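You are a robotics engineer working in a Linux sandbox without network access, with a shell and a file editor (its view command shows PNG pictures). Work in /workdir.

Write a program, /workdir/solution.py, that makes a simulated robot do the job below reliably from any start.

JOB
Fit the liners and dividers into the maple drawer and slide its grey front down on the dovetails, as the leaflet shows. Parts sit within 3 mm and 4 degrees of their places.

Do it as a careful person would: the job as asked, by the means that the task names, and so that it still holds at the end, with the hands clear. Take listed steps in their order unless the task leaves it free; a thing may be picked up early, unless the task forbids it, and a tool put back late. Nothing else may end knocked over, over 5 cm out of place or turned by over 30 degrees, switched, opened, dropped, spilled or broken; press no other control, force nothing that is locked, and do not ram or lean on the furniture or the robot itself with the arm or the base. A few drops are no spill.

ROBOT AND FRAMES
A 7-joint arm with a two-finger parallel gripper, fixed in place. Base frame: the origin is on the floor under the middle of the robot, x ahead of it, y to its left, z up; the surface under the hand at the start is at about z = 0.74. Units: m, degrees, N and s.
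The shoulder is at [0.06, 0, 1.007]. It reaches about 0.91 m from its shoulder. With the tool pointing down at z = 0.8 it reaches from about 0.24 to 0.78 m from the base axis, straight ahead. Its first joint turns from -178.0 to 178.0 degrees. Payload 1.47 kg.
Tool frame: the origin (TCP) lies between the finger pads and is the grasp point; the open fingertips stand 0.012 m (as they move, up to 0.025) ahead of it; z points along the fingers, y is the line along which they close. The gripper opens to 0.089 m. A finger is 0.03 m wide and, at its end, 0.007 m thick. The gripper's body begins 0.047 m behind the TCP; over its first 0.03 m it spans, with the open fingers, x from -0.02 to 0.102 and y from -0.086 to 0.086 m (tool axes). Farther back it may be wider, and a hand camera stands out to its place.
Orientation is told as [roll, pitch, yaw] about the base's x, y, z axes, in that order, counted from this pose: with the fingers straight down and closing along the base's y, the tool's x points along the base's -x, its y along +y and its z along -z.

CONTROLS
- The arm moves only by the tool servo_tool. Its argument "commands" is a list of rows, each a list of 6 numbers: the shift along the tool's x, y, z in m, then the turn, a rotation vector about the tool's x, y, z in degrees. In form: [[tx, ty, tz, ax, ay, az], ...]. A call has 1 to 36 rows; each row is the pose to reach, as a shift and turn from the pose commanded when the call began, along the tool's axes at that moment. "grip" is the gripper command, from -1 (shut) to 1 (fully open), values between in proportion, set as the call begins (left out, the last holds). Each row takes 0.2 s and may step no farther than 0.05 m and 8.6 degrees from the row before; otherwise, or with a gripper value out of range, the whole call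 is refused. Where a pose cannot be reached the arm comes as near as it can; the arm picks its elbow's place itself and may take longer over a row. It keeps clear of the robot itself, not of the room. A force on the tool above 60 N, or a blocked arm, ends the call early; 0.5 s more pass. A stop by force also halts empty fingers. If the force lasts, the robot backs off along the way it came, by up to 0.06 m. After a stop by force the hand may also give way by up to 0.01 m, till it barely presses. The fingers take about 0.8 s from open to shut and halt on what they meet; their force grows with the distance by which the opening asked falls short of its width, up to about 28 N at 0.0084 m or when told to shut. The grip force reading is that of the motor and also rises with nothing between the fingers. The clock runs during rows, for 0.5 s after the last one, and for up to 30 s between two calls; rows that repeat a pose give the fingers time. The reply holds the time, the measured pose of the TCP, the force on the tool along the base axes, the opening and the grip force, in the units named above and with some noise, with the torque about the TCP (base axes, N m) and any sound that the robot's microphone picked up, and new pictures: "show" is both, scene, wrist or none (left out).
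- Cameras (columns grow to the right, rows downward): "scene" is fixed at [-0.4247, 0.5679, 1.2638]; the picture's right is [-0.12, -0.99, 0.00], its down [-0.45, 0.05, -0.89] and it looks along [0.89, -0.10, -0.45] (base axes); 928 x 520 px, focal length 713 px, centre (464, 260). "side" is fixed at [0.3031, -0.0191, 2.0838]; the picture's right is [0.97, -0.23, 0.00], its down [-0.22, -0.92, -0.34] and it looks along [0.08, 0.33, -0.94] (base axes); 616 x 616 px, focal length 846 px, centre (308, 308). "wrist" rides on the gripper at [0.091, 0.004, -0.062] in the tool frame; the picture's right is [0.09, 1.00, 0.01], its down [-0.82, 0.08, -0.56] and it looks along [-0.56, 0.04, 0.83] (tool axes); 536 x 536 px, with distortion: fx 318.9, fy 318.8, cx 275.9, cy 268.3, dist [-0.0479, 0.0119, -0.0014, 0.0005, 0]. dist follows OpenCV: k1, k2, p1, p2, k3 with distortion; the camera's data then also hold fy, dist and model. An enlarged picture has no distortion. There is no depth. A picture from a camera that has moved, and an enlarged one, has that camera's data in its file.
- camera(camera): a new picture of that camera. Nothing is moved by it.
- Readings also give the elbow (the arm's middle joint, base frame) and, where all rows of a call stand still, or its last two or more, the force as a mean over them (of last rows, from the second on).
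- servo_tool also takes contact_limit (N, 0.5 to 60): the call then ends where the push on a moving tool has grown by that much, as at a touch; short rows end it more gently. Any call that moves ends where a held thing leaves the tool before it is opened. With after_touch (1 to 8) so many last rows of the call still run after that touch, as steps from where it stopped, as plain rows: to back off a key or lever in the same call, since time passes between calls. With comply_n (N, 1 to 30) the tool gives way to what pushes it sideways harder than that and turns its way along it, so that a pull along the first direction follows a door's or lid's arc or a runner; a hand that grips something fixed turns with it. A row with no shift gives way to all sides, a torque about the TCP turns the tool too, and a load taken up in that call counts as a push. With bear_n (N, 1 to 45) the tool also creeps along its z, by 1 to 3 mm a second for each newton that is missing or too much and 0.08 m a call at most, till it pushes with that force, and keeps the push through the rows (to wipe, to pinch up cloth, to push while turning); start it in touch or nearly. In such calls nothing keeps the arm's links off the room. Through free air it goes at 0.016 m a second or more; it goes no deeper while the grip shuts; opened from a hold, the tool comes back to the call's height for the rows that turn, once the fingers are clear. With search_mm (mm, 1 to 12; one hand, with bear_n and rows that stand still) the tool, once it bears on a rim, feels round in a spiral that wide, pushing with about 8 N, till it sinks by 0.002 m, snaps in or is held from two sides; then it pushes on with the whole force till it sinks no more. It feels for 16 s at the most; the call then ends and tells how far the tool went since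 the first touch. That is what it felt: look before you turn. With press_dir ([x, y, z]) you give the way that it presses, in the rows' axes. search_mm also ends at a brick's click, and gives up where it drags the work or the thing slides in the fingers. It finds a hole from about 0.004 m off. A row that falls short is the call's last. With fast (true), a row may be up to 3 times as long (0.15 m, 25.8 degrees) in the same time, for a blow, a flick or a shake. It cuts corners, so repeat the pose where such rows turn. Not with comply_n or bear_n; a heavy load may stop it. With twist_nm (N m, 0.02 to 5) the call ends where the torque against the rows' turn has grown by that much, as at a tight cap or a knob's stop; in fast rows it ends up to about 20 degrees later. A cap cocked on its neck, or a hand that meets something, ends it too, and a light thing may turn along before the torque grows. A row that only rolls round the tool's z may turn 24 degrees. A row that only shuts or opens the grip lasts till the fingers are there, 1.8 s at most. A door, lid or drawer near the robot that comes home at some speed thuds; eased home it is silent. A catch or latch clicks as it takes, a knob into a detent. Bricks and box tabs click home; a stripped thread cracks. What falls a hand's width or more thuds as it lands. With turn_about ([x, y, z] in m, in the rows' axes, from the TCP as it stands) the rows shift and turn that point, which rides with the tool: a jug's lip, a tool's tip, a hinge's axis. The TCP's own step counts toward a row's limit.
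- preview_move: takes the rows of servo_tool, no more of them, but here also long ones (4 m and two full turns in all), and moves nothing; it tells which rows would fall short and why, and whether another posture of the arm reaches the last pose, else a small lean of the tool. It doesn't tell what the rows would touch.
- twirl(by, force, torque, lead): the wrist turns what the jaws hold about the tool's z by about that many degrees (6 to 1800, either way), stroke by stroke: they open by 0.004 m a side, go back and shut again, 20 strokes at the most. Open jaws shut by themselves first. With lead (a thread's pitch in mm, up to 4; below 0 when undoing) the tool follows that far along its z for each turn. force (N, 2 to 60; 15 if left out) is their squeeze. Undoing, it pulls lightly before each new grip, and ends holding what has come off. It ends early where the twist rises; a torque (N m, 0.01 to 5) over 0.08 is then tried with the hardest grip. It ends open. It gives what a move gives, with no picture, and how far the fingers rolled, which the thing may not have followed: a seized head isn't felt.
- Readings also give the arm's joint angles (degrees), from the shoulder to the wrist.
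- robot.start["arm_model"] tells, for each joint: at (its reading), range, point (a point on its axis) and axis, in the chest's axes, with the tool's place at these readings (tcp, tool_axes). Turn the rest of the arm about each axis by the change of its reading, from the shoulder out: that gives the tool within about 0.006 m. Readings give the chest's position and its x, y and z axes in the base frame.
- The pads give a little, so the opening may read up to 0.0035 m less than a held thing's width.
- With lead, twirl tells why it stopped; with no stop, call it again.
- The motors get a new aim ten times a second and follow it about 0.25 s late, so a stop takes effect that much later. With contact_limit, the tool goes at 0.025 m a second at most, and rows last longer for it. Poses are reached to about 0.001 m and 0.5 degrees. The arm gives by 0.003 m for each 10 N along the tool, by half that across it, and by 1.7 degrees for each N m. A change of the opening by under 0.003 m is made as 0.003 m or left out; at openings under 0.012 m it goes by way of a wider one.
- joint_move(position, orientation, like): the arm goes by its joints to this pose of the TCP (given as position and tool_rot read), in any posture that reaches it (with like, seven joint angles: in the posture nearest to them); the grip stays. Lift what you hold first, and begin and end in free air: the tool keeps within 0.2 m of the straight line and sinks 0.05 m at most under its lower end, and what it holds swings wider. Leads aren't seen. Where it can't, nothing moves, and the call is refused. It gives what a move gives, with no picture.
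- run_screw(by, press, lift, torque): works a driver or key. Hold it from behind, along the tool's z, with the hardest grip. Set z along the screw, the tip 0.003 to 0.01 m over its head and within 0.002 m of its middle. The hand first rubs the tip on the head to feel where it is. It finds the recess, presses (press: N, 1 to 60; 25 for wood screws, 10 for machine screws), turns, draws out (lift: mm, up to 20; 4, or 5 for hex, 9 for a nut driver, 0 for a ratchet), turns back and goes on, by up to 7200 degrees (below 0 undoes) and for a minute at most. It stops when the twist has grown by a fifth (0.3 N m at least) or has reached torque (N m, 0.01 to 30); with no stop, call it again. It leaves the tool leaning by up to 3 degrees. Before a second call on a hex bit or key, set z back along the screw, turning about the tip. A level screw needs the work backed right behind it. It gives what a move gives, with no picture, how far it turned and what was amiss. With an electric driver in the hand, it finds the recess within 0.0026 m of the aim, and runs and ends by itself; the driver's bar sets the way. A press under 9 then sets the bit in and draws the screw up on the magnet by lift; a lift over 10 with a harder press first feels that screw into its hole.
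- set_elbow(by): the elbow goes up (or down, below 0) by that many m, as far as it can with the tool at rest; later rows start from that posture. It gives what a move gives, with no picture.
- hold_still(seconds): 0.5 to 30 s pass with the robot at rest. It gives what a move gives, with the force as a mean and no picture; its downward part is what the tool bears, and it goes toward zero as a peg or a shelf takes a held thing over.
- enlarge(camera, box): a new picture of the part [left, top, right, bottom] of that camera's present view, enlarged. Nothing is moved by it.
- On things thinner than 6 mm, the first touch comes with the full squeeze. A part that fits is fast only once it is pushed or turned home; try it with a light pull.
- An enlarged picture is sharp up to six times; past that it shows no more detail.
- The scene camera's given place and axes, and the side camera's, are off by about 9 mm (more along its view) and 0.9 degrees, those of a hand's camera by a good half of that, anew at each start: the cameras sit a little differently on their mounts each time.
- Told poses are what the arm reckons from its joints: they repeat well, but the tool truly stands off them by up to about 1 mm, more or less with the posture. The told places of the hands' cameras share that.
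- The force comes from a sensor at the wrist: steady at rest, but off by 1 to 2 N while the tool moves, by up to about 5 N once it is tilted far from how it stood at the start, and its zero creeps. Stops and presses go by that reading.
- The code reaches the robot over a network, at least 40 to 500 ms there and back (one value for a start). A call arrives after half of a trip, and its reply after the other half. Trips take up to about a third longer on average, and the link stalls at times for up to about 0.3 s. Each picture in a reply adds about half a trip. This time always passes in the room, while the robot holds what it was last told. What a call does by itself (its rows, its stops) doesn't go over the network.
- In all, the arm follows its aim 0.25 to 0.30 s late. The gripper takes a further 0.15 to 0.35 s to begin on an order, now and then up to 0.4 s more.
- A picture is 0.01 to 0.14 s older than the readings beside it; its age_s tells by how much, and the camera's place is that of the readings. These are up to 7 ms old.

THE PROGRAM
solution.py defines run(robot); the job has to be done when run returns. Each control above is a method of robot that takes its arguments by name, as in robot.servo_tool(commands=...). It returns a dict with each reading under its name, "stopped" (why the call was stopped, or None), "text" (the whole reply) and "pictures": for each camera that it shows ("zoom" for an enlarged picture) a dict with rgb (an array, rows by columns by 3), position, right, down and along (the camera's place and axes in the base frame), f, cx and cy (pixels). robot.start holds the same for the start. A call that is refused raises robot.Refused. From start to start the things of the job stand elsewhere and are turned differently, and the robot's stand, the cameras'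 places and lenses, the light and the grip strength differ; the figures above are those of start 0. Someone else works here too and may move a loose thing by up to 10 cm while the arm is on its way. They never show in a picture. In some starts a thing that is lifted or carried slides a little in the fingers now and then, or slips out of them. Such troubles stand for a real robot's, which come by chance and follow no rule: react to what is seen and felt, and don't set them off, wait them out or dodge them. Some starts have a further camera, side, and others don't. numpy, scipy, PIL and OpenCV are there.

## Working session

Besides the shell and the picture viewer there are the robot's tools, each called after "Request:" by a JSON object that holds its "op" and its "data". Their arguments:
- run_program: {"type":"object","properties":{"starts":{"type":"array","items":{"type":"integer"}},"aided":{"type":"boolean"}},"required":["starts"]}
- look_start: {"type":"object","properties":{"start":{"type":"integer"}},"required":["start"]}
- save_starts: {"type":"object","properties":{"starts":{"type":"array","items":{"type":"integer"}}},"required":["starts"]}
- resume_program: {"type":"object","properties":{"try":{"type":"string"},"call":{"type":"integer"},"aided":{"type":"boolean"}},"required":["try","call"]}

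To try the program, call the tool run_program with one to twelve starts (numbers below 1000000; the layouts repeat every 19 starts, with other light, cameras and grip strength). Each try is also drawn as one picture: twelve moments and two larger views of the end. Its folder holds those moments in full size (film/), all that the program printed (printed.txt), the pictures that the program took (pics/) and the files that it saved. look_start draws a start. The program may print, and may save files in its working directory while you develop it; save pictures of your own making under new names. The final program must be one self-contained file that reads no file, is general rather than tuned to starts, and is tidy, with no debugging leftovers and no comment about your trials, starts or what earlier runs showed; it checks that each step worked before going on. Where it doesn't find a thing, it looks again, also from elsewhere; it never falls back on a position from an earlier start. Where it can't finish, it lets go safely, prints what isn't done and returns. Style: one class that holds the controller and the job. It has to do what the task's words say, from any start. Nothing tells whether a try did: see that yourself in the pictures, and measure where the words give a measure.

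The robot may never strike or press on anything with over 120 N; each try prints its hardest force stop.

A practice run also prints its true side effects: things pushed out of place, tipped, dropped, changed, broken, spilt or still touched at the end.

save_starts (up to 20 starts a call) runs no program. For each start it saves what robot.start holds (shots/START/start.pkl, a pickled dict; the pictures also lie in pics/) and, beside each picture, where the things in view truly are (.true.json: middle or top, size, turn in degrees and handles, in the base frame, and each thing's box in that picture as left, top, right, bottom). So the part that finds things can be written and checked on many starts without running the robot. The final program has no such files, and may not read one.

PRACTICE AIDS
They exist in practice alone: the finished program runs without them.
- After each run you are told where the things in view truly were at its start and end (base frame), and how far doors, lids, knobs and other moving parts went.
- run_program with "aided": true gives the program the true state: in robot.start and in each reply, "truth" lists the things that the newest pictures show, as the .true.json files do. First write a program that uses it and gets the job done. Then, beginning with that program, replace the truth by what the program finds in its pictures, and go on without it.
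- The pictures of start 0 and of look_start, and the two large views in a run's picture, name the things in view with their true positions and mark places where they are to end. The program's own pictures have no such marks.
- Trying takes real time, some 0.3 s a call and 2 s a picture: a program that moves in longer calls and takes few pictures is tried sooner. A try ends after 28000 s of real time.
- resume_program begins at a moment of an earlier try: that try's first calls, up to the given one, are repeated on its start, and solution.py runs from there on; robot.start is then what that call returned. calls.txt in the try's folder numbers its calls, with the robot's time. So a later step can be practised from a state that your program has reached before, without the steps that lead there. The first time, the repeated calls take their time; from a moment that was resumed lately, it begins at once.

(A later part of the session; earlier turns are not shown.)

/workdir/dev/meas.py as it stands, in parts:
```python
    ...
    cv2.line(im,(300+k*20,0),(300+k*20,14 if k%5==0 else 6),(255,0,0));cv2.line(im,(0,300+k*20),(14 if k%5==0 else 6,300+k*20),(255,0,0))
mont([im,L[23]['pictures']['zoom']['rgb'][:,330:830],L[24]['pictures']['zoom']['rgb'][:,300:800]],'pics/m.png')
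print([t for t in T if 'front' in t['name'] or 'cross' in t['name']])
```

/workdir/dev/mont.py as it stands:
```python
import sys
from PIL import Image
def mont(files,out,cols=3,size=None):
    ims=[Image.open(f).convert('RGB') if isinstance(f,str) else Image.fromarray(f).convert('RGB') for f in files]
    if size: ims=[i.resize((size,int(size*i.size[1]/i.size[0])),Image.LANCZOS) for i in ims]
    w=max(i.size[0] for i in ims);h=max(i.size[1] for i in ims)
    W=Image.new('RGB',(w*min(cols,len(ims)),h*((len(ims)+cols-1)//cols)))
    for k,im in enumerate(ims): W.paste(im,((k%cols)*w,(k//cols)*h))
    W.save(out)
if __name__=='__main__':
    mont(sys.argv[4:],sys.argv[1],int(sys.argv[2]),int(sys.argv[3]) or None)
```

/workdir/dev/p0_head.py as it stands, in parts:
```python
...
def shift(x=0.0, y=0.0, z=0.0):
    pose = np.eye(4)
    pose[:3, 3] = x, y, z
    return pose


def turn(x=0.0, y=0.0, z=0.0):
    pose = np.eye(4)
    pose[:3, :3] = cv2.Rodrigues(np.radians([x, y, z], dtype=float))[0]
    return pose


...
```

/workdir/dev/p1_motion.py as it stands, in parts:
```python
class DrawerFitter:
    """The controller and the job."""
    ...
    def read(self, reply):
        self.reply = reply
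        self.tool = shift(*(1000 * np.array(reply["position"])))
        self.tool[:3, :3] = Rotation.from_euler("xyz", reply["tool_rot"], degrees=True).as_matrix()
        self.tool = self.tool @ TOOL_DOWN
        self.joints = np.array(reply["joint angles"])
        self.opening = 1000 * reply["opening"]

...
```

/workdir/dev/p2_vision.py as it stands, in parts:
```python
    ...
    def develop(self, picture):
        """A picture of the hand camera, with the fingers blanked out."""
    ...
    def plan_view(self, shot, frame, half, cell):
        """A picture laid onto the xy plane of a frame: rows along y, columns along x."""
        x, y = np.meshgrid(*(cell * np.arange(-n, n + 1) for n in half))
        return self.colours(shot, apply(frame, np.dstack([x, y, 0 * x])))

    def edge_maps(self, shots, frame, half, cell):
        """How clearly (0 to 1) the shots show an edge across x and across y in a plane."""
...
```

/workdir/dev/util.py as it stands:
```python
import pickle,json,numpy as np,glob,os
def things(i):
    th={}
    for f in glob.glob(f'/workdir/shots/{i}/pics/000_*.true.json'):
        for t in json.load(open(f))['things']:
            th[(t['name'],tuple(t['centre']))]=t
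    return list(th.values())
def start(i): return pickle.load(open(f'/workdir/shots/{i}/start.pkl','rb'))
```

Request:
{"op": "run_program", "data": {"starts": [0,8,1,3,6,10,11,13,16,17], "aided": true}}

```text
start 0: the program ran to its end; ended at 68 s after 43 calls; force stops 0; side effects: none; picture: runs/008_start0/film.png
truly, at the start (base frame, m): open drawer shell middle [0.403, 0.441, 0.772], turned -40.0 degrees; grey drawer front middle [0.19, 0.721, 0.798], turned -139.0 degrees; side liner middle [0.595, 0.251, 0.771], turned -139.0 degrees; end liner middle [0.255, 0.645, 0.771], turned 41.0 degrees; side liner middle [0.307, 0.585, 0.771], turned -139.0 degrees; end liner middle [0.577, 0.29, 0.771], turned -139.0 degrees; long divider middle [0.543, 0.311, 0.771], turned 41.0 degrees; long divider middle [0.229, 0.675, 0.771], turned -139.0 degrees; long divider middle [0.621, 0.221, 0.771], turned -139.0 degrees; cross divider middle [0.281, 0.615, 0.771], turned -139.0 degrees; short divider middle [0.558, 0.101, 0.771], turned 41.0 degrees; short divider middle [0.616, 0.152, 0.771], turned 38.0 degrees; short divider middle [0.685, 0.211, 0.771], turned 41.0 degrees; short divider middle [0.749, 0.266, 0.771], turned 41.0 degrees; drawer leaflet middle [0.631, 0.621, 0.873], turned -45.0 degrees; black lead plug middle [0.724, 0.08, 0.746], turned -66.0 degrees
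truly, at the end (base frame, m): open drawer shell middle [0.403, 0.441, 0.772], turned -40.0 degrees; grey drawer front middle [0.19, 0.721, 0.798], turned -139.0 degrees; side liner middle [0.595, 0.251, 0.771], turned -139.0 degrees; end liner middle [0.255, 0.645, 0.771], turned 41.0 degrees; side liner middle [0.307, 0.585, 0.771], turned -139.0 degrees; end liner middle [0.577, 0.29, 0.771], turned -139.0 degrees; long divider middle [0.543, 0.311, 0.771], turned 41.0 degrees; long divider middle [0.229, 0.675, 0.771], turned -139.0 degrees; long divider middle [0.621, 0.221, 0.771], turned -139.0 degrees; cross divider middle [0.281, 0.615, 0.771], turned -139.0 degrees; short divider middle [0.558, 0.101, 0.771], turned 41.0 degrees; short divider middle [0.616, 0.152, 0.771], turned 38.0 degrees; short divider middle [0.685, 0.211, 0.771], turned 41.0 degrees; short divider middle [0.749, 0.266, 0.771], turned 41.0 degrees; black lead plug middle [0.724, 0.08, 0.746], turned -66.0 degrees; black lead plug middle [0.758, 0.077, 0.746], turned -40.0 degrees

start 8: the program ran to its end; ended at 72 s after 43 calls; force stops 0; side effects: none; picture: runs/008_start8/film.png
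truly, at the start (base frame, m): open drawer shell middle [0.339, 0.402, 0.778], turned 50.0 degrees; grey drawer front middle [0.181, 0.737, 0.798], turned 38.0 degrees; side liner middle [0.235, 0.539, 0.778], turned 38.0 degrees; end liner middle [0.188, 0.599, 0.778], turned 38.0 degrees; side liner middle [0.165, 0.629, 0.778], turned 38.0 degrees; end liner middle [0.212, 0.569, 0.778], turned 38.0 degrees; long divider middle [0.461, 0.248, 0.778], turned 38.0 degrees; long divider middle [0.485, 0.218, 0.778], turned 38.0 degrees; long divider middle [0.508, 0.188, 0.778], turned 38.0 degrees; cross divider middle [0.531, 0.158, 0.778], turned 38.0 degrees; short divider middle [0.465, 0.047, 0.778], turned 38.0 degrees; short divider middle [0.529, 0.096, 0.778], turned 38.0 degrees; short divider middle [0.599, 0.151, 0.778], turned 38.0 degrees; short divider middle [0.656, 0.195, 0.778], turned 38.0 degrees; drawer leaflet middle [0.541, 0.592, 0.881], turned -54.0 degrees
truly, at the end (base frame, m): open drawer shell middle [0.339, 0.402, 0.778], turned 50.0 degrees; grey drawer front middle [0.181, 0.737, 0.798], turned 38.0 degrees; side liner middle [0.235, 0.539, 0.778], turned 38.0 degrees; end liner middle [0.188, 0.599, 0.778], turned 38.0 degrees; side liner middle [0.165, 0.629, 0.778], turned 38.0 degrees; end liner middle [0.212, 0.569, 0.778], turned 38.0 degrees; long divider middle [0.461, 0.248, 0.778], turned 38.0 degrees; long divider middle [0.485, 0.218, 0.778], turned 38.0 degrees; long divider middle [0.508, 0.188, 0.778], turned 38.0 degrees; cross divider middle [0.531, 0.158, 0.778], turned 38.0 degrees; short divider middle [0.465, 0.047, 0.778], turned 38.0 degrees; short divider middle [0.529, 0.096, 0.778], turned 38.0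 degrees; short divider middle [0.599, 0.151, 0.778], turned 38.0 degrees; short divider middle [0.656, 0.195, 0.778], turned 38.0 degrees; black lead plug middle [0.654, 0.009, 0.754], turned -84.0 degrees; black lead middle [0.563, -0.057, 0.751]

start 1: the program ran to its end; ended at 61 s after 43 calls; force stops 0; side effects: none; picture: runs/008_start1/film.png
truly, at the start (base frame, m): open drawer shell middle [0.387, 0.347, 0.764], turned -61.0 degrees; grey drawer front middle [0.184, 0.631, 0.789], turned -143.0 degrees; side liner middle [0.286, 0.497, 0.763], turned 37.0 degrees; end liner middle [0.241, 0.556, 0.763], turned 37.0 degrees; side liner middle [0.263, 0.527, 0.763], turned 37.0 degrees; end liner middle [0.219, 0.586, 0.763], turned 37.0 degrees; long divider middle [0.578, 0.112, 0.763], turned 37.0 degrees; long divider middle [0.533, 0.171, 0.763], turned 37.0 degrees; long divider middle [0.556, 0.141, 0.763], turned 37.0 degrees; cross divider middle [0.511, 0.2, 0.763], turned 37.0 degrees; short divider middle [0.512, 0.004, 0.763], turned 37.0 degrees; short divider middle [0.575, 0.051, 0.763], turned 37.0 degrees; short divider middle [0.638, 0.099, 0.763], turned 37.0 degrees; short divider middle [0.7, 0.146, 0.763], turned 37.0 degrees; drawer leaflet middle [0.6, 0.517, 0.867], turned -59.0 degrees
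truly, at the end (base frame, m): open drawer shell middle [0.387, 0.347, 0.764], turned -61.0 degrees; grey drawer front middle [0.184, 0.631, 0.789], turned -143.0 degrees; side liner middle [0.286, 0.497, 0.763], turned 37.0 degrees; end liner middle [0.241, 0.556, 0.763], turned 37.0 degrees; side liner middle [0.263, 0.527, 0.763], turned 37.0 degrees; end liner middle [0.219, 0.586, 0.763], turned 37.0 degrees; long divider middle [0.578, 0.112, 0.763], turned 37.0 degrees; long divider middle [0.533, 0.171, 0.763], turned 37.0 degrees; long divider middle [0.556, 0.141, 0.763], turned 37.0 degrees; cross divider middle [0.511, 0.2, 0.763], turned 37.0 degrees; short divider middle [0.512, 0.004, 0.763], turned 37.0 degrees; short divider middle [0.575, 0.051, 0.763], turned 37.0 degrees; short divider middle [0.638, 0.099, 0.763], turned 37.0 degrees; short divider middle [0.7, 0.146, 0.763], turned 37.0 degrees; black lead plug middle [0.675, -0.026, 0.74], turned -67.0 degrees; black lead plug middle [0.744, -0.058, 0.74], turned -53.0 degrees

start 3: the program ran to its end; ended at 72 s after 43 calls; force stops 0; side effects: none; picture: runs/008_start3/film.png
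truly, at the start (base frame, m): open drawer shell middle [0.411, 0.283, 0.767], turned 99.0 degrees; grey drawer front middle [0.36, 0.619, 0.792], turned -165.0 degrees; side liner middle [0.376, 0.562, 0.766], turned 15.0 degrees; end liner middle [0.53, -0.015, 0.766], turned -165.0 degrees; side liner middle [0.386, 0.525, 0.766], turned -165.0 degrees; end liner middle [0.5, 0.096, 0.766], turned -165.0 degrees; long divider middle [0.405, 0.451, 0.766], turned -165.0 degrees; long divider middle [0.395, 0.488, 0.766], turned -165.0 degrees; long divider middle [0.51, 0.059, 0.766], turned 15.0 degrees; cross divider middle [0.52, 0.022, 0.766], turned -165.0 degrees; short divider middle [0.425, -0.093, 0.766], turned 15.0 degrees; short divider middle [0.503, -0.072, 0.766], turned 15.0 degrees; short divider middle [0.582, -0.051, 0.766], turned 15.0 degrees; short divider middle [0.656, -0.031, 0.766], turned 17.0 degrees; black lead middle [0.478, -0.207, 0.738]; black lead plug middle [0.593, -0.21, 0.742], turned -102.0 degrees
truly, at the end (base frame, m): open drawer shell middle [0.411, 0.283, 0.767], turned 99.0 degrees; grey drawer front middle [0.36, 0.619, 0.792], turned -165.0 degrees; side liner middle [0.376, 0.562, 0.766], turned 15.0 degrees; end liner middle [0.53, -0.015, 0.766], turned -165.0 degrees; side liner middle [0.386, 0.525, 0.766], turned -165.0 degrees; end liner middle [0.5, 0.096, 0.766], turned -165.0 degrees; long divider middle [0.405, 0.451, 0.766], turned -165.0 degrees; long divider middle [0.395, 0.488, 0.766], turned -165.0 degrees; long divider middle [0.51, 0.059, 0.766], turned 15.0 degrees; cross divider middle [0.52, 0.022, 0.766], turned -165.0 degrees; short divider middle [0.425, -0.093, 0.766], turned 15.0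 degrees; short divider middle [0.503, -0.072, 0.766], turned 15.0 degrees; short divider middle [0.582, -0.051, 0.766], turned 15.0 degrees; short divider middle [0.656, -0.031, 0.766], turned 17.0 degrees; black lead middle [0.478, -0.207, 0.738]; black lead plug middle [0.593, -0.21, 0.742], turned -102.0 degrees

start 6: the program ran to its end; ended at 74 s after 43 calls; force stops 0; side effects: none; picture: runs/008_start6/film.png
truly, at the start (base frame, m): open drawer shell middle [0.412, -0.026, 0.771], turned 174.0 degrees; grey drawer front middle [0.504, 0.334, 0.796], turned 169.0 degrees; side liner middle [0.469, 0.161, 0.77], turned -11.0 degrees; end liner middle [0.492, 0.275, 0.77], turned -11.0 degrees; side liner middle [0.484, 0.237, 0.77], turned 169.0 degrees; end liner middle [0.374, -0.311, 0.77], turned -11.0 degrees; long divider middle [0.397, -0.197, 0.77], turned -11.0 degrees; long divider middle [0.389, -0.235, 0.77], turned -11.0 degrees; long divider middle [0.382, -0.273, 0.77], turned -11.0 degrees; cross divider middle [0.477, 0.199, 0.77], turned 169.0 degrees; short divider middle [0.244, -0.334, 0.77], turned -11.0 degrees; short divider middle [0.324, -0.35, 0.77], turned -11.0 degrees; short divider middle [0.405, -0.367, 0.77], turned -11.0 degrees; short divider middle [0.497, -0.385, 0.77], turned -13.0 degrees; black lead plug middle [0.325, -0.417, 0.745], turned -79.0 degrees; black lead plug middle [0.337, -0.507, 0.745], turned -99.0 degrees
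truly, at the end (base frame, m): open drawer shell middle [0.412, -0.026, 0.771], turned 174.0 degrees; grey drawer front middle [0.504, 0.334, 0.796], turned 169.0 degrees; side liner middle [0.469, 0.161, 0.77], turned -11.0 degrees; end liner middle [0.492, 0.275, 0.77], turned -11.0 degrees; side liner middle [0.484, 0.237, 0.77], turned 169.0 degrees; end liner middle [0.374, -0.311, 0.77], turned -11.0 degrees; long divider middle [0.397, -0.197, 0.77], turned -11.0 degrees; long divider middle [0.389, -0.235, 0.77], turned -11.0 degrees; long divider middle [0.382, -0.273, 0.77], turned -11.0 degrees; cross divider middle [0.477, 0.199, 0.77], turned 169.0 degrees; short divider middle [0.244, -0.334, 0.77], turned -11.0 degrees; short divider middle [0.324, -0.35, 0.77], turned -11.0 degrees; short divider middle [0.405, -0.367, 0.77], turned -11.0 degrees; short divider middle [0.497, -0.385, 0.77], turned -13.0 degrees; black lead plug middle [0.325, -0.417, 0.745], turned -79.0 degrees; black lead plug middle [0.337, -0.507, 0.745], turned -99.0 degrees

start 10: the program ran to its end; ended at 63 s after 43 calls; force stops 0; side effects: none; picture: runs/008_start10/film.png
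truly, at the start (base frame, m): open drawer shell middle [0.447, 0.253, 0.778], turned 98.0 degrees; grey drawer front middle [0.436, 0.597, 0.803], turned -167.0 degrees; side liner middle [0.476, 0.426, 0.777], turned 13.0 degrees; end liner middle [0.468, 0.464, 0.777], turned 13.0 degrees; side liner middle [0.56, 0.07, 0.777], turned -167.0 degrees; end liner middle [0.587, -0.043, 0.777], turned -167.0 degrees; long divider middle [0.459, 0.502, 0.777], turned -167.0 degrees; long divider middle [0.45, 0.539, 0.777], turned -167.0 degrees; long divider middle [0.578, -0.005, 0.777], turned 13.0 degrees; cross divider middle [0.569, 0.033, 0.777], turned 13.0 degrees; short divider middle [0.479, -0.118, 0.777], turned 13.0 degrees; short divider middle [0.555, -0.099, 0.777], turned 12.0 degrees; short divider middle [0.639, -0.08, 0.777], turned 13.0 degrees; short divider middle [0.719, -0.061, 0.777], turned 13.0 degrees
truly, at the end (base frame, m): open drawer shell middle [0.447, 0.253, 0.778], turned 98.0 degrees; grey drawer front middle [0.436, 0.597, 0.803], turned -167.0 degrees; side liner middle [0.476, 0.426, 0.777], turned 13.0 degrees; end liner middle [0.468, 0.464, 0.777], turned 13.0 degrees; side liner middle [0.56, 0.07, 0.777], turned -167.0 degrees; end liner middle [0.587, -0.043, 0.777], turned -167.0 degrees; long divider middle [0.459, 0.502, 0.777], turned -167.0 degrees; long divider middle [0.45, 0.539, 0.777], turned -167.0 degrees; long divider middle [0.578, -0.005, 0.777], turned 13.0 degrees; cross divider middle [0.569, 0.033, 0.777], turned 13.0 degrees; short divider middle [0.479, -0.118, 0.777], turned 13.0 degrees; short divider middle [0.555, -0.099, 0.777], turned 12.0 degrees; short divider middle [0.639, -0.08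, 0.777], turned 13.0 degrees; short divider middle [0.719, -0.061, 0.777], turned 13.0 degrees; black lead middle [0.538, -0.204, 0.749]; black lead plug middle [0.652, -0.179, 0.753], turned -93.0 degrees

start 11: the program ran to its end; ended at 70 s after 43 calls; force stops 0; side effects: none; picture: runs/008_start11/film.png
truly, at the start (base frame, m): open drawer shell middle [0.348, 0.308, 0.76], turned -46.0 degrees; grey drawer front middle [0.179, 0.591, 0.784], turned -143.0 degrees; side liner middle [0.281, 0.458, 0.759], turned 37.0 degrees; end liner middle [0.259, 0.487, 0.759], turned -143.0 degrees; side liner middle [0.531, 0.132, 0.759], turned -143.0 degrees; end liner middle [0.508, 0.162, 0.759], turned -143.0 degrees; long divider middle [0.236, 0.517, 0.759], turned 37.0 degrees; long divider middle [0.575, 0.074, 0.759], turned 37.0 degrees; long divider middle [0.553, 0.103, 0.759], turned 37.0 degrees; cross divider middle [0.214, 0.546, 0.759], turned -143.0 degrees; short divider middle [0.515, -0.03, 0.759], turned 37.0 degrees; short divider middle [0.573, 0.013, 0.759], turned 37.0 degrees; short divider middle [0.635, 0.061, 0.759], turned 37.0 degrees; short divider middle [0.698, 0.109, 0.759], turned 37.0 degrees; drawer leaflet middle [0.583, 0.457, 0.863], turned -52.0 degrees
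truly, at the end (base frame, m): open drawer shell middle [0.348, 0.308, 0.76], turned -46.0 degrees; grey drawer front middle [0.179, 0.591, 0.784], turned -143.0 degrees; side liner middle [0.281, 0.458, 0.759], turned 37.0 degrees; end liner middle [0.259, 0.487, 0.759], turned -143.0 degrees; side liner middle [0.531, 0.132, 0.759], turned -143.0 degrees; end liner middle [0.508, 0.162, 0.759], turned -143.0 degrees; long divider middle [0.236, 0.517, 0.759], turned 37.0 degrees; long divider middle [0.575, 0.074, 0.759], turned 37.0 degrees; long divider middle [0.553, 0.103, 0.759], turned 37.0 degrees; cross divider middle [0.214, 0.546, 0.759], turned -143.0 degrees; short divider middle [0.515, -0.03, 0.759], turned 37.0 degrees; short divider middle [0.573, 0.013, 0.759], turned 37.0 degrees; short divider middle [0.635, 0.061, 0.759], turned 37.0 degrees; short divider middle [0.698, 0.109, 0.759], turned 37.0 degrees; black lead plug middle [0.707, -0.026, 0.736], turned -62.0 degrees; black lead middle [0.66, -0.12, 0.733]

start 13: the program ran to its end; ended at 74 s after 43 calls; force stops 0; side effects: none; picture: runs/008_start13/film.png
truly, at the start (base frame, m): open drawer shell middle [0.386, 0.232, 0.766], turned -143.0 degrees; grey drawer front middle [0.264, 0.55, 0.792], turned -149.0 degrees; side liner middle [0.576, 0.015, 0.765], turned -149.0 degrees; end liner middle [0.348, 0.395, 0.765], turned 31.0 degrees; side liner middle [0.536, 0.081, 0.765], turned 31.0 degrees; end liner middle [0.308, 0.461, 0.765], turned -149.0 degrees; long divider middle [0.328, 0.428, 0.765], turned 31.0 degrees; long divider middle [0.596, -0.018, 0.765], turned 31.0 degrees; long divider middle [0.556, 0.048, 0.765], turned -149.0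 degrees; cross divider middle [0.285, 0.494, 0.765], turned -149.0 degrees; short divider middle [0.515, -0.123, 0.765], turned 31.0 degrees; short divider middle [0.586, -0.081, 0.765], turned 31.0 degrees; short divider middle [0.656, -0.038, 0.765], turned 31.0 degrees; short divider middle [0.727, 0.004, 0.765], turned 31.0 degrees; drawer leaflet middle [0.613, 0.411, 0.868], turned -55.0 degrees
truly, at the end (base frame, m): open drawer shell middle [0.386, 0.232, 0.766], turned -143.0 degrees; grey drawer front middle [0.264, 0.55, 0.792], turned -149.0 degrees; side liner middle [0.576, 0.015, 0.765], turned -149.0 degrees; end liner middle [0.348, 0.395, 0.765], turned 31.0 degrees; side liner middle [0.536, 0.081, 0.765], turned 31.0 degrees; end liner middle [0.308, 0.461, 0.765], turned -149.0 degrees; long divider middle [0.328, 0.428, 0.765], turned 31.0 degrees; long divider middle [0.596, -0.018, 0.765], turned 31.0 degrees; long divider middle [0.556, 0.048, 0.765], turned -149.0 degrees; cross divider middle [0.285, 0.494, 0.765], turned -149.0 degrees; short divider middle [0.515, -0.123, 0.765], turned 31.0 degrees; short divider middle [0.586, -0.081, 0.765], turned 31.0 degrees; short divider middle [0.656, -0.038, 0.765], turned 31.0 degrees; short divider middle [0.727, 0.004, 0.765], turned 31.0 degrees; black lead plug middle [0.642, -0.19, 0.741], turned -12.0 degrees; black lead plug middle [0.744, -0.23, 0.741], turned -44.0 degrees

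start 16: the program ran to its end; ended at 66 s after 43 calls; force stops 0; side effects: none; picture: runs/008_start16/film.png
truly, at the start (base frame, m): open drawer shell middle [0.42, -0.03, 0.768], turned 171.0 degrees; grey drawer front middle [0.532, 0.336, 0.794], turned 167.0 degrees; side liner middle [0.408, -0.191, 0.767], turned -13.0 degrees; end liner middle [0.507, 0.196, 0.767], turned 167.0 degrees; side liner middle [0.398, -0.23, 0.767], turned -13.0 degrees; end liner middle [0.38, -0.307, 0.767], turned 167.0 degrees; long divider middle [0.509, 0.238, 0.767], turned -13.0 degrees; long divider middle [0.49, 0.161, 0.767], turned 167.0 degrees; long divider middle [0.389, -0.268, 0.767], turned -13.0 degrees; cross divider middle [0.518, 0.276, 0.767], turned 167.0 degrees; short divider middle [0.246, -0.326, 0.767], turned -13.0 degrees; short divider middle [0.328, -0.346, 0.767], turned -13.0 degrees; short divider middle [0.41, -0.365, 0.767], turned -13.0 degrees; short divider middle [0.492, -0.384, 0.767], turned -13.0 degrees; drawer leaflet middle [0.701, -0.051, 0.869], turned -103.0 degrees
truly, at the end (base frame, m): open drawer shell middle [0.42, -0.03, 0.768], turned 171.0 degrees; grey drawer front middle [0.532, 0.336, 0.794], turned 167.0 degrees; side liner middle [0.408, -0.191, 0.767], turned -13.0 degrees; end liner middle [0.507, 0.196, 0.767], turned 167.0 degrees; side liner middle [0.398, -0.23, 0.767], turned -13.0 degrees; end liner middle [0.38, -0.307, 0.767], turned 167.0 degrees; long divider middle [0.509, 0.238, 0.767], turned -13.0 degrees; long divider middle [0.49, 0.161, 0.767], turned 167.0 degrees; long divider middle [0.389, -0.268, 0.767], turned -13.0 degrees; cross divider middle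 [0.518, 0.276, 0.767], turned 167.0 degrees; short divider middle [0.246, -0.326, 0.767], turned -13.0 degrees; short divider middle [0.328, -0.346, 0.767], turned -13.0 degrees; short divider middle [0.41, -0.365, 0.767], turned -13.0 degrees; short divider middle [0.492, -0.384, 0.767], turned -13.0 degrees; black lead plug middle [0.339, -0.479, 0.742], turned -109.0 degrees; black lead middle [0.245, -0.513, 0.739]

start 17: the program ran to its end; ended at 65 s after 43 calls; force stops 0; side effects: none; picture: runs/008_start17/film.png
truly, at the start (base frame, m): open drawer shell middle [0.212, 0.473, 0.777], turned -134.0 degrees; grey drawer front middle [-0.085, 0.668, 0.802], turned -122.0 degrees; side liner middle [0.06, 0.575, 0.776], turned 58.0 degrees; end liner middle [-0.004, 0.616, 0.776], turned 58.0 degrees; side liner middle [0.435, 0.337, 0.776], turned 58.0 degrees; end liner middle [-0.036, 0.636, 0.776], turned 58.0 degrees; long divider middle [0.371, 0.377, 0.776], turned 58.0 degrees; long divider middle [0.403, 0.357, 0.776], turned 58.0 degrees; long divider middle [0.467, 0.316, 0.776], turned -122.0 degrees; cross divider middle [0.028, 0.596, 0.776], turned -122.0 degrees; short divider middle [0.441, 0.186, 0.776], turned 56.0 degrees; short divider middle [0.486, 0.257, 0.776], turned 58.0 degrees; short divider middle [0.529, 0.325, 0.776], turned 58.0 degrees; short divider middle [0.572, 0.393, 0.776], turned 58.0 degrees
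truly, at the end (base frame, m): open drawer shell middle [0.212, 0.473, 0.777], turned -134.0 degrees; grey drawer front middle [-0.085, 0.668, 0.802], turned -122.0 degrees; side liner middle [0.06, 0.575, 0.776], turned 58.0 degrees; end liner middle [-0.004, 0.616, 0.776], turned 58.0 degrees; side liner middle [0.435, 0.337, 0.776], turned 58.0 degrees; end liner middle [-0.036, 0.636, 0.776], turned 58.0 degrees; long divider middle [0.371, 0.377, 0.776], turned 58.0 degrees; long divider middle [0.403, 0.357, 0.776], turned 58.0 degrees; long divider middle [0.467, 0.316, 0.776], turned -122.0 degrees; cross divider middle [0.028, 0.596, 0.776], turned -122.0 degrees; short divider middle [0.441, 0.186, 0.776], turned 56.0 degrees; short divider middle [0.486, 0.257, 0.776], turned 58.0 degrees; short divider middle [0.529, 0.325, 0.776], turned 58.0 degrees; short divider middle [0.572, 0.393, 0.776], turned 58.0 degrees; black lead plug middle [0.57, 0.229, 0.752], turned -65.0 degrees; black lead middle [0.539, 0.146, 0.749]
```

```bash
cd /workdir; tail -n 5 runs/008*/log.txt | grep -v '^$'
```

```text
==> runs/008_start0/log.txt <==
shell 0.6910590293206396 [396.371 440.081 801.5     0.      0.    140.794] 1.0340000000000003
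cal [0.71 0.55 0.57 0.53 0.59 0.53 0.57 0.53] [  0.958  -3.939  -2.611   0.4     0.086   0.43  404.756 444.266 803.425 140.094   1.028] 572 0.16419200301352554
==> runs/008_start1/log.txt <==
shell 0.5491169132552932 [390.986 348.203 801.5     0.      0.    119.294] 0.9460000000000001
cal [0.65 0.58 0.5  0.55 0.55 0.55 0.52 0.58] [ -2.165  -4.463   1.025  -0.362   0.038   0.4   389.789 348.595 793.229 118.763   0.961] 623 0.157207644261094
==> runs/008_start10/log.txt <==
shell 0.5275289678017637 [448.249 252.031 801.5     0.      0.     98.195] 1.0180000000000002
cal [0.62 0.53 0.53 0.54 0.52 0.56 0.54 0.54] [  2.391  -0.642  -0.619  -0.73   -0.62   -0.504 442.755 251.982 808.483  98.173   1.003] 583 0.15429750285390362
==> runs/008_start11/log.txt <==
shell 0.5412011136139454 [348.957 316.383 801.5     0.      0.    133.903] 0.922
cal [0.72 0.59 0.55 0.58 0.54 0.59 0.55 0.6 ] [ -0.355  -1.55   -7.65   -0.076   0.477   0.116 350.897 311.104 788.499 133.9     0.964] 606 0.1833853946627197
==> runs/008_start13/log.txt <==
shell 0.5167634319658515 [403.317 237.262 801.5     0.      0.    127.029] 0.906
cal [0.52 0.51 0.5  0.52 0.49 0.55 0.48 0.51] [-10.09   22.346  26.282   6.445   0.541   0.643 390.587 236.775 758.382 126.6     1.002] 386 0.49526457027628945
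==> runs/008_start16/log.txt <==
shell 0.46803139046842834 [433.558 -47.472 801.5     0.      0.     80.78 ] 0.9620000000000001
cal [0.54 0.54 0.47 0.53 0.54 0.52 0.48 0.49] [  9.818  -1.826  39.833   1.456  -2.189   0.061 429.392 -44.474 752.575  80.159   1.034] 436 0.47049729613728486
==> runs/008_start17/log.txt <==
shell 0.5311561162364555 [ 214.389  467.359  801.5     -0.      -0.    -134.143] 0.9780000000000001
cal [0.59 0.49 0.51 0.52 0.49 0.5  0.51 0.52] [  -1.562   -3.432  -10.067   -0.341    0.04     0.027  214.91   469.303  805.939 -134.128    0.984] 547 0.14617743708428171
==> runs/008_start3/log.txt <==
shell 0.5095688105770093 [403.311 275.775 801.5     0.      0.     98.887] 0.9940000000000001
cal [0.63 0.55 0.54 0.54 0.56 0.58 0.53 0.56] [ -3.578  -3.271  -0.332   0.254  -0.085   0.148 406.945 282.311 796.728  99.02    0.997] 605 0.13147441650337205
==> runs/008_start6/log.txt <==
shell 0.5299295050998546 [432.841 -38.733 801.5     0.      0.     83.968] 0.93
cal [0.57 0.5  0.52 0.54 0.58 0.52 0.51 0.49] [ -4.462   1.114   5.669  -0.09   -0.227   0.119 431.617 -32.718 801.545  84.022   0.92 ] 530 0.28685442300827213
==> runs/008_start8/log.txt <==
shell 0.533968001879447 [ 339.124  413.375  801.5     -0.      -0.    -129.281] 0.922
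cal [0.6  0.52 0.53 0.52 0.53 0.5  0.51 0.52] [  -1.142   -0.68    -9.261   -0.177   -0.43     0.46   335.987  405.585  807.633 -129.792    0.986] 596 0.15606877770748961
```

```bash
cd /workdir && cat > dev/build.sh <<'EOF'
#!/bin/bash
# usage: build.sh tailfile [out]
cd /workdir; cat dev/p[0-9]_*.py dev/$1 > ${2:-solution.py}; cat dev/p[0-9]_*.py > dev/lib.py
EOF
chmod +x dev/build.sh; dev/build.sh tail_collect.py
cat > dev/off.py <<'EOF'
import sys,time,glob; sys.path.insert(0,'/workdir/dev')
from util import *
from lib import *
from mont import mont
np.set_printoptions(precision=2,suppress=True,linewidth=200)
def load(run):
    D=pickle.load(open(f'/workdir/runs/{run}/log.pkl','rb'))
    j=DrawerFitter.__new__(DrawerFitter); vars(j).update(D['state']); j.robot=SimpleNamespace(start=D['start'])
    return j,D
def shots(j,D,tag,kind=('wrist','zoom')):
    out=[]
    for t,n,k,r in D['log']:
        if r and 'position' in r: j.read(r)
        if t==tag and r: out+=[j.develop(p) for c,p in r.get('pictures',{}).items() if c in kind]
    return out
def u8(a,g=1): return (255*(np.nan_to_num(a).clip(0,255)/255)**g).astype('uint8')
def truth_pose(t,s):
    P=shift(t['centre'][0]*1000,t['centre'][1]*1000,t['foot_top_z'][1]*1000)@turn(z=t['yaw'])
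    if 'shell' in t['name']: P=P@shift(0,4.4*s)
    if 'front' in t['name']: P=P@shift(0,13.6*s)
    return P
EOF
python3 - <<'EOF'
import sys; sys.path.insert(0,'dev')
from off import *
import warnings; warnings.simplefilter('ignore')
ims=[]
for st,side in ((13,-1),(0,-1),(8,1)):
    j,D=load(f'008_start{st}')
    if st==13: j.correction=np.eye(4); ims+= [u8(s.image) for s in shots(j,D,'over')+shots(j,D,'cal')[2:3]]; continue
    T=things(st); a=[t['yaw'] for t in T if 'cross' in t['name']][0]%180
    B=shift(*j.shell[:3,3])@turn(z=a)@shift(25,side*270,-7.5)
    S=shots(j,D,f'rack{side}',('zoom',))
    ims.append(u8(np.nanmean([j.plan_view(s,B,(267,200),.7) for s in S],0),.7))
    m=j.edge_maps(S,B,(267,200),.7); ims.append(u8(np.dstack([m[0],m[1],m[1]])*300))
mont([ims[i] for i in (0,2,4,1,3,5)],'pics/m.png',3,480)
EOF
```

```text
(no output)
```

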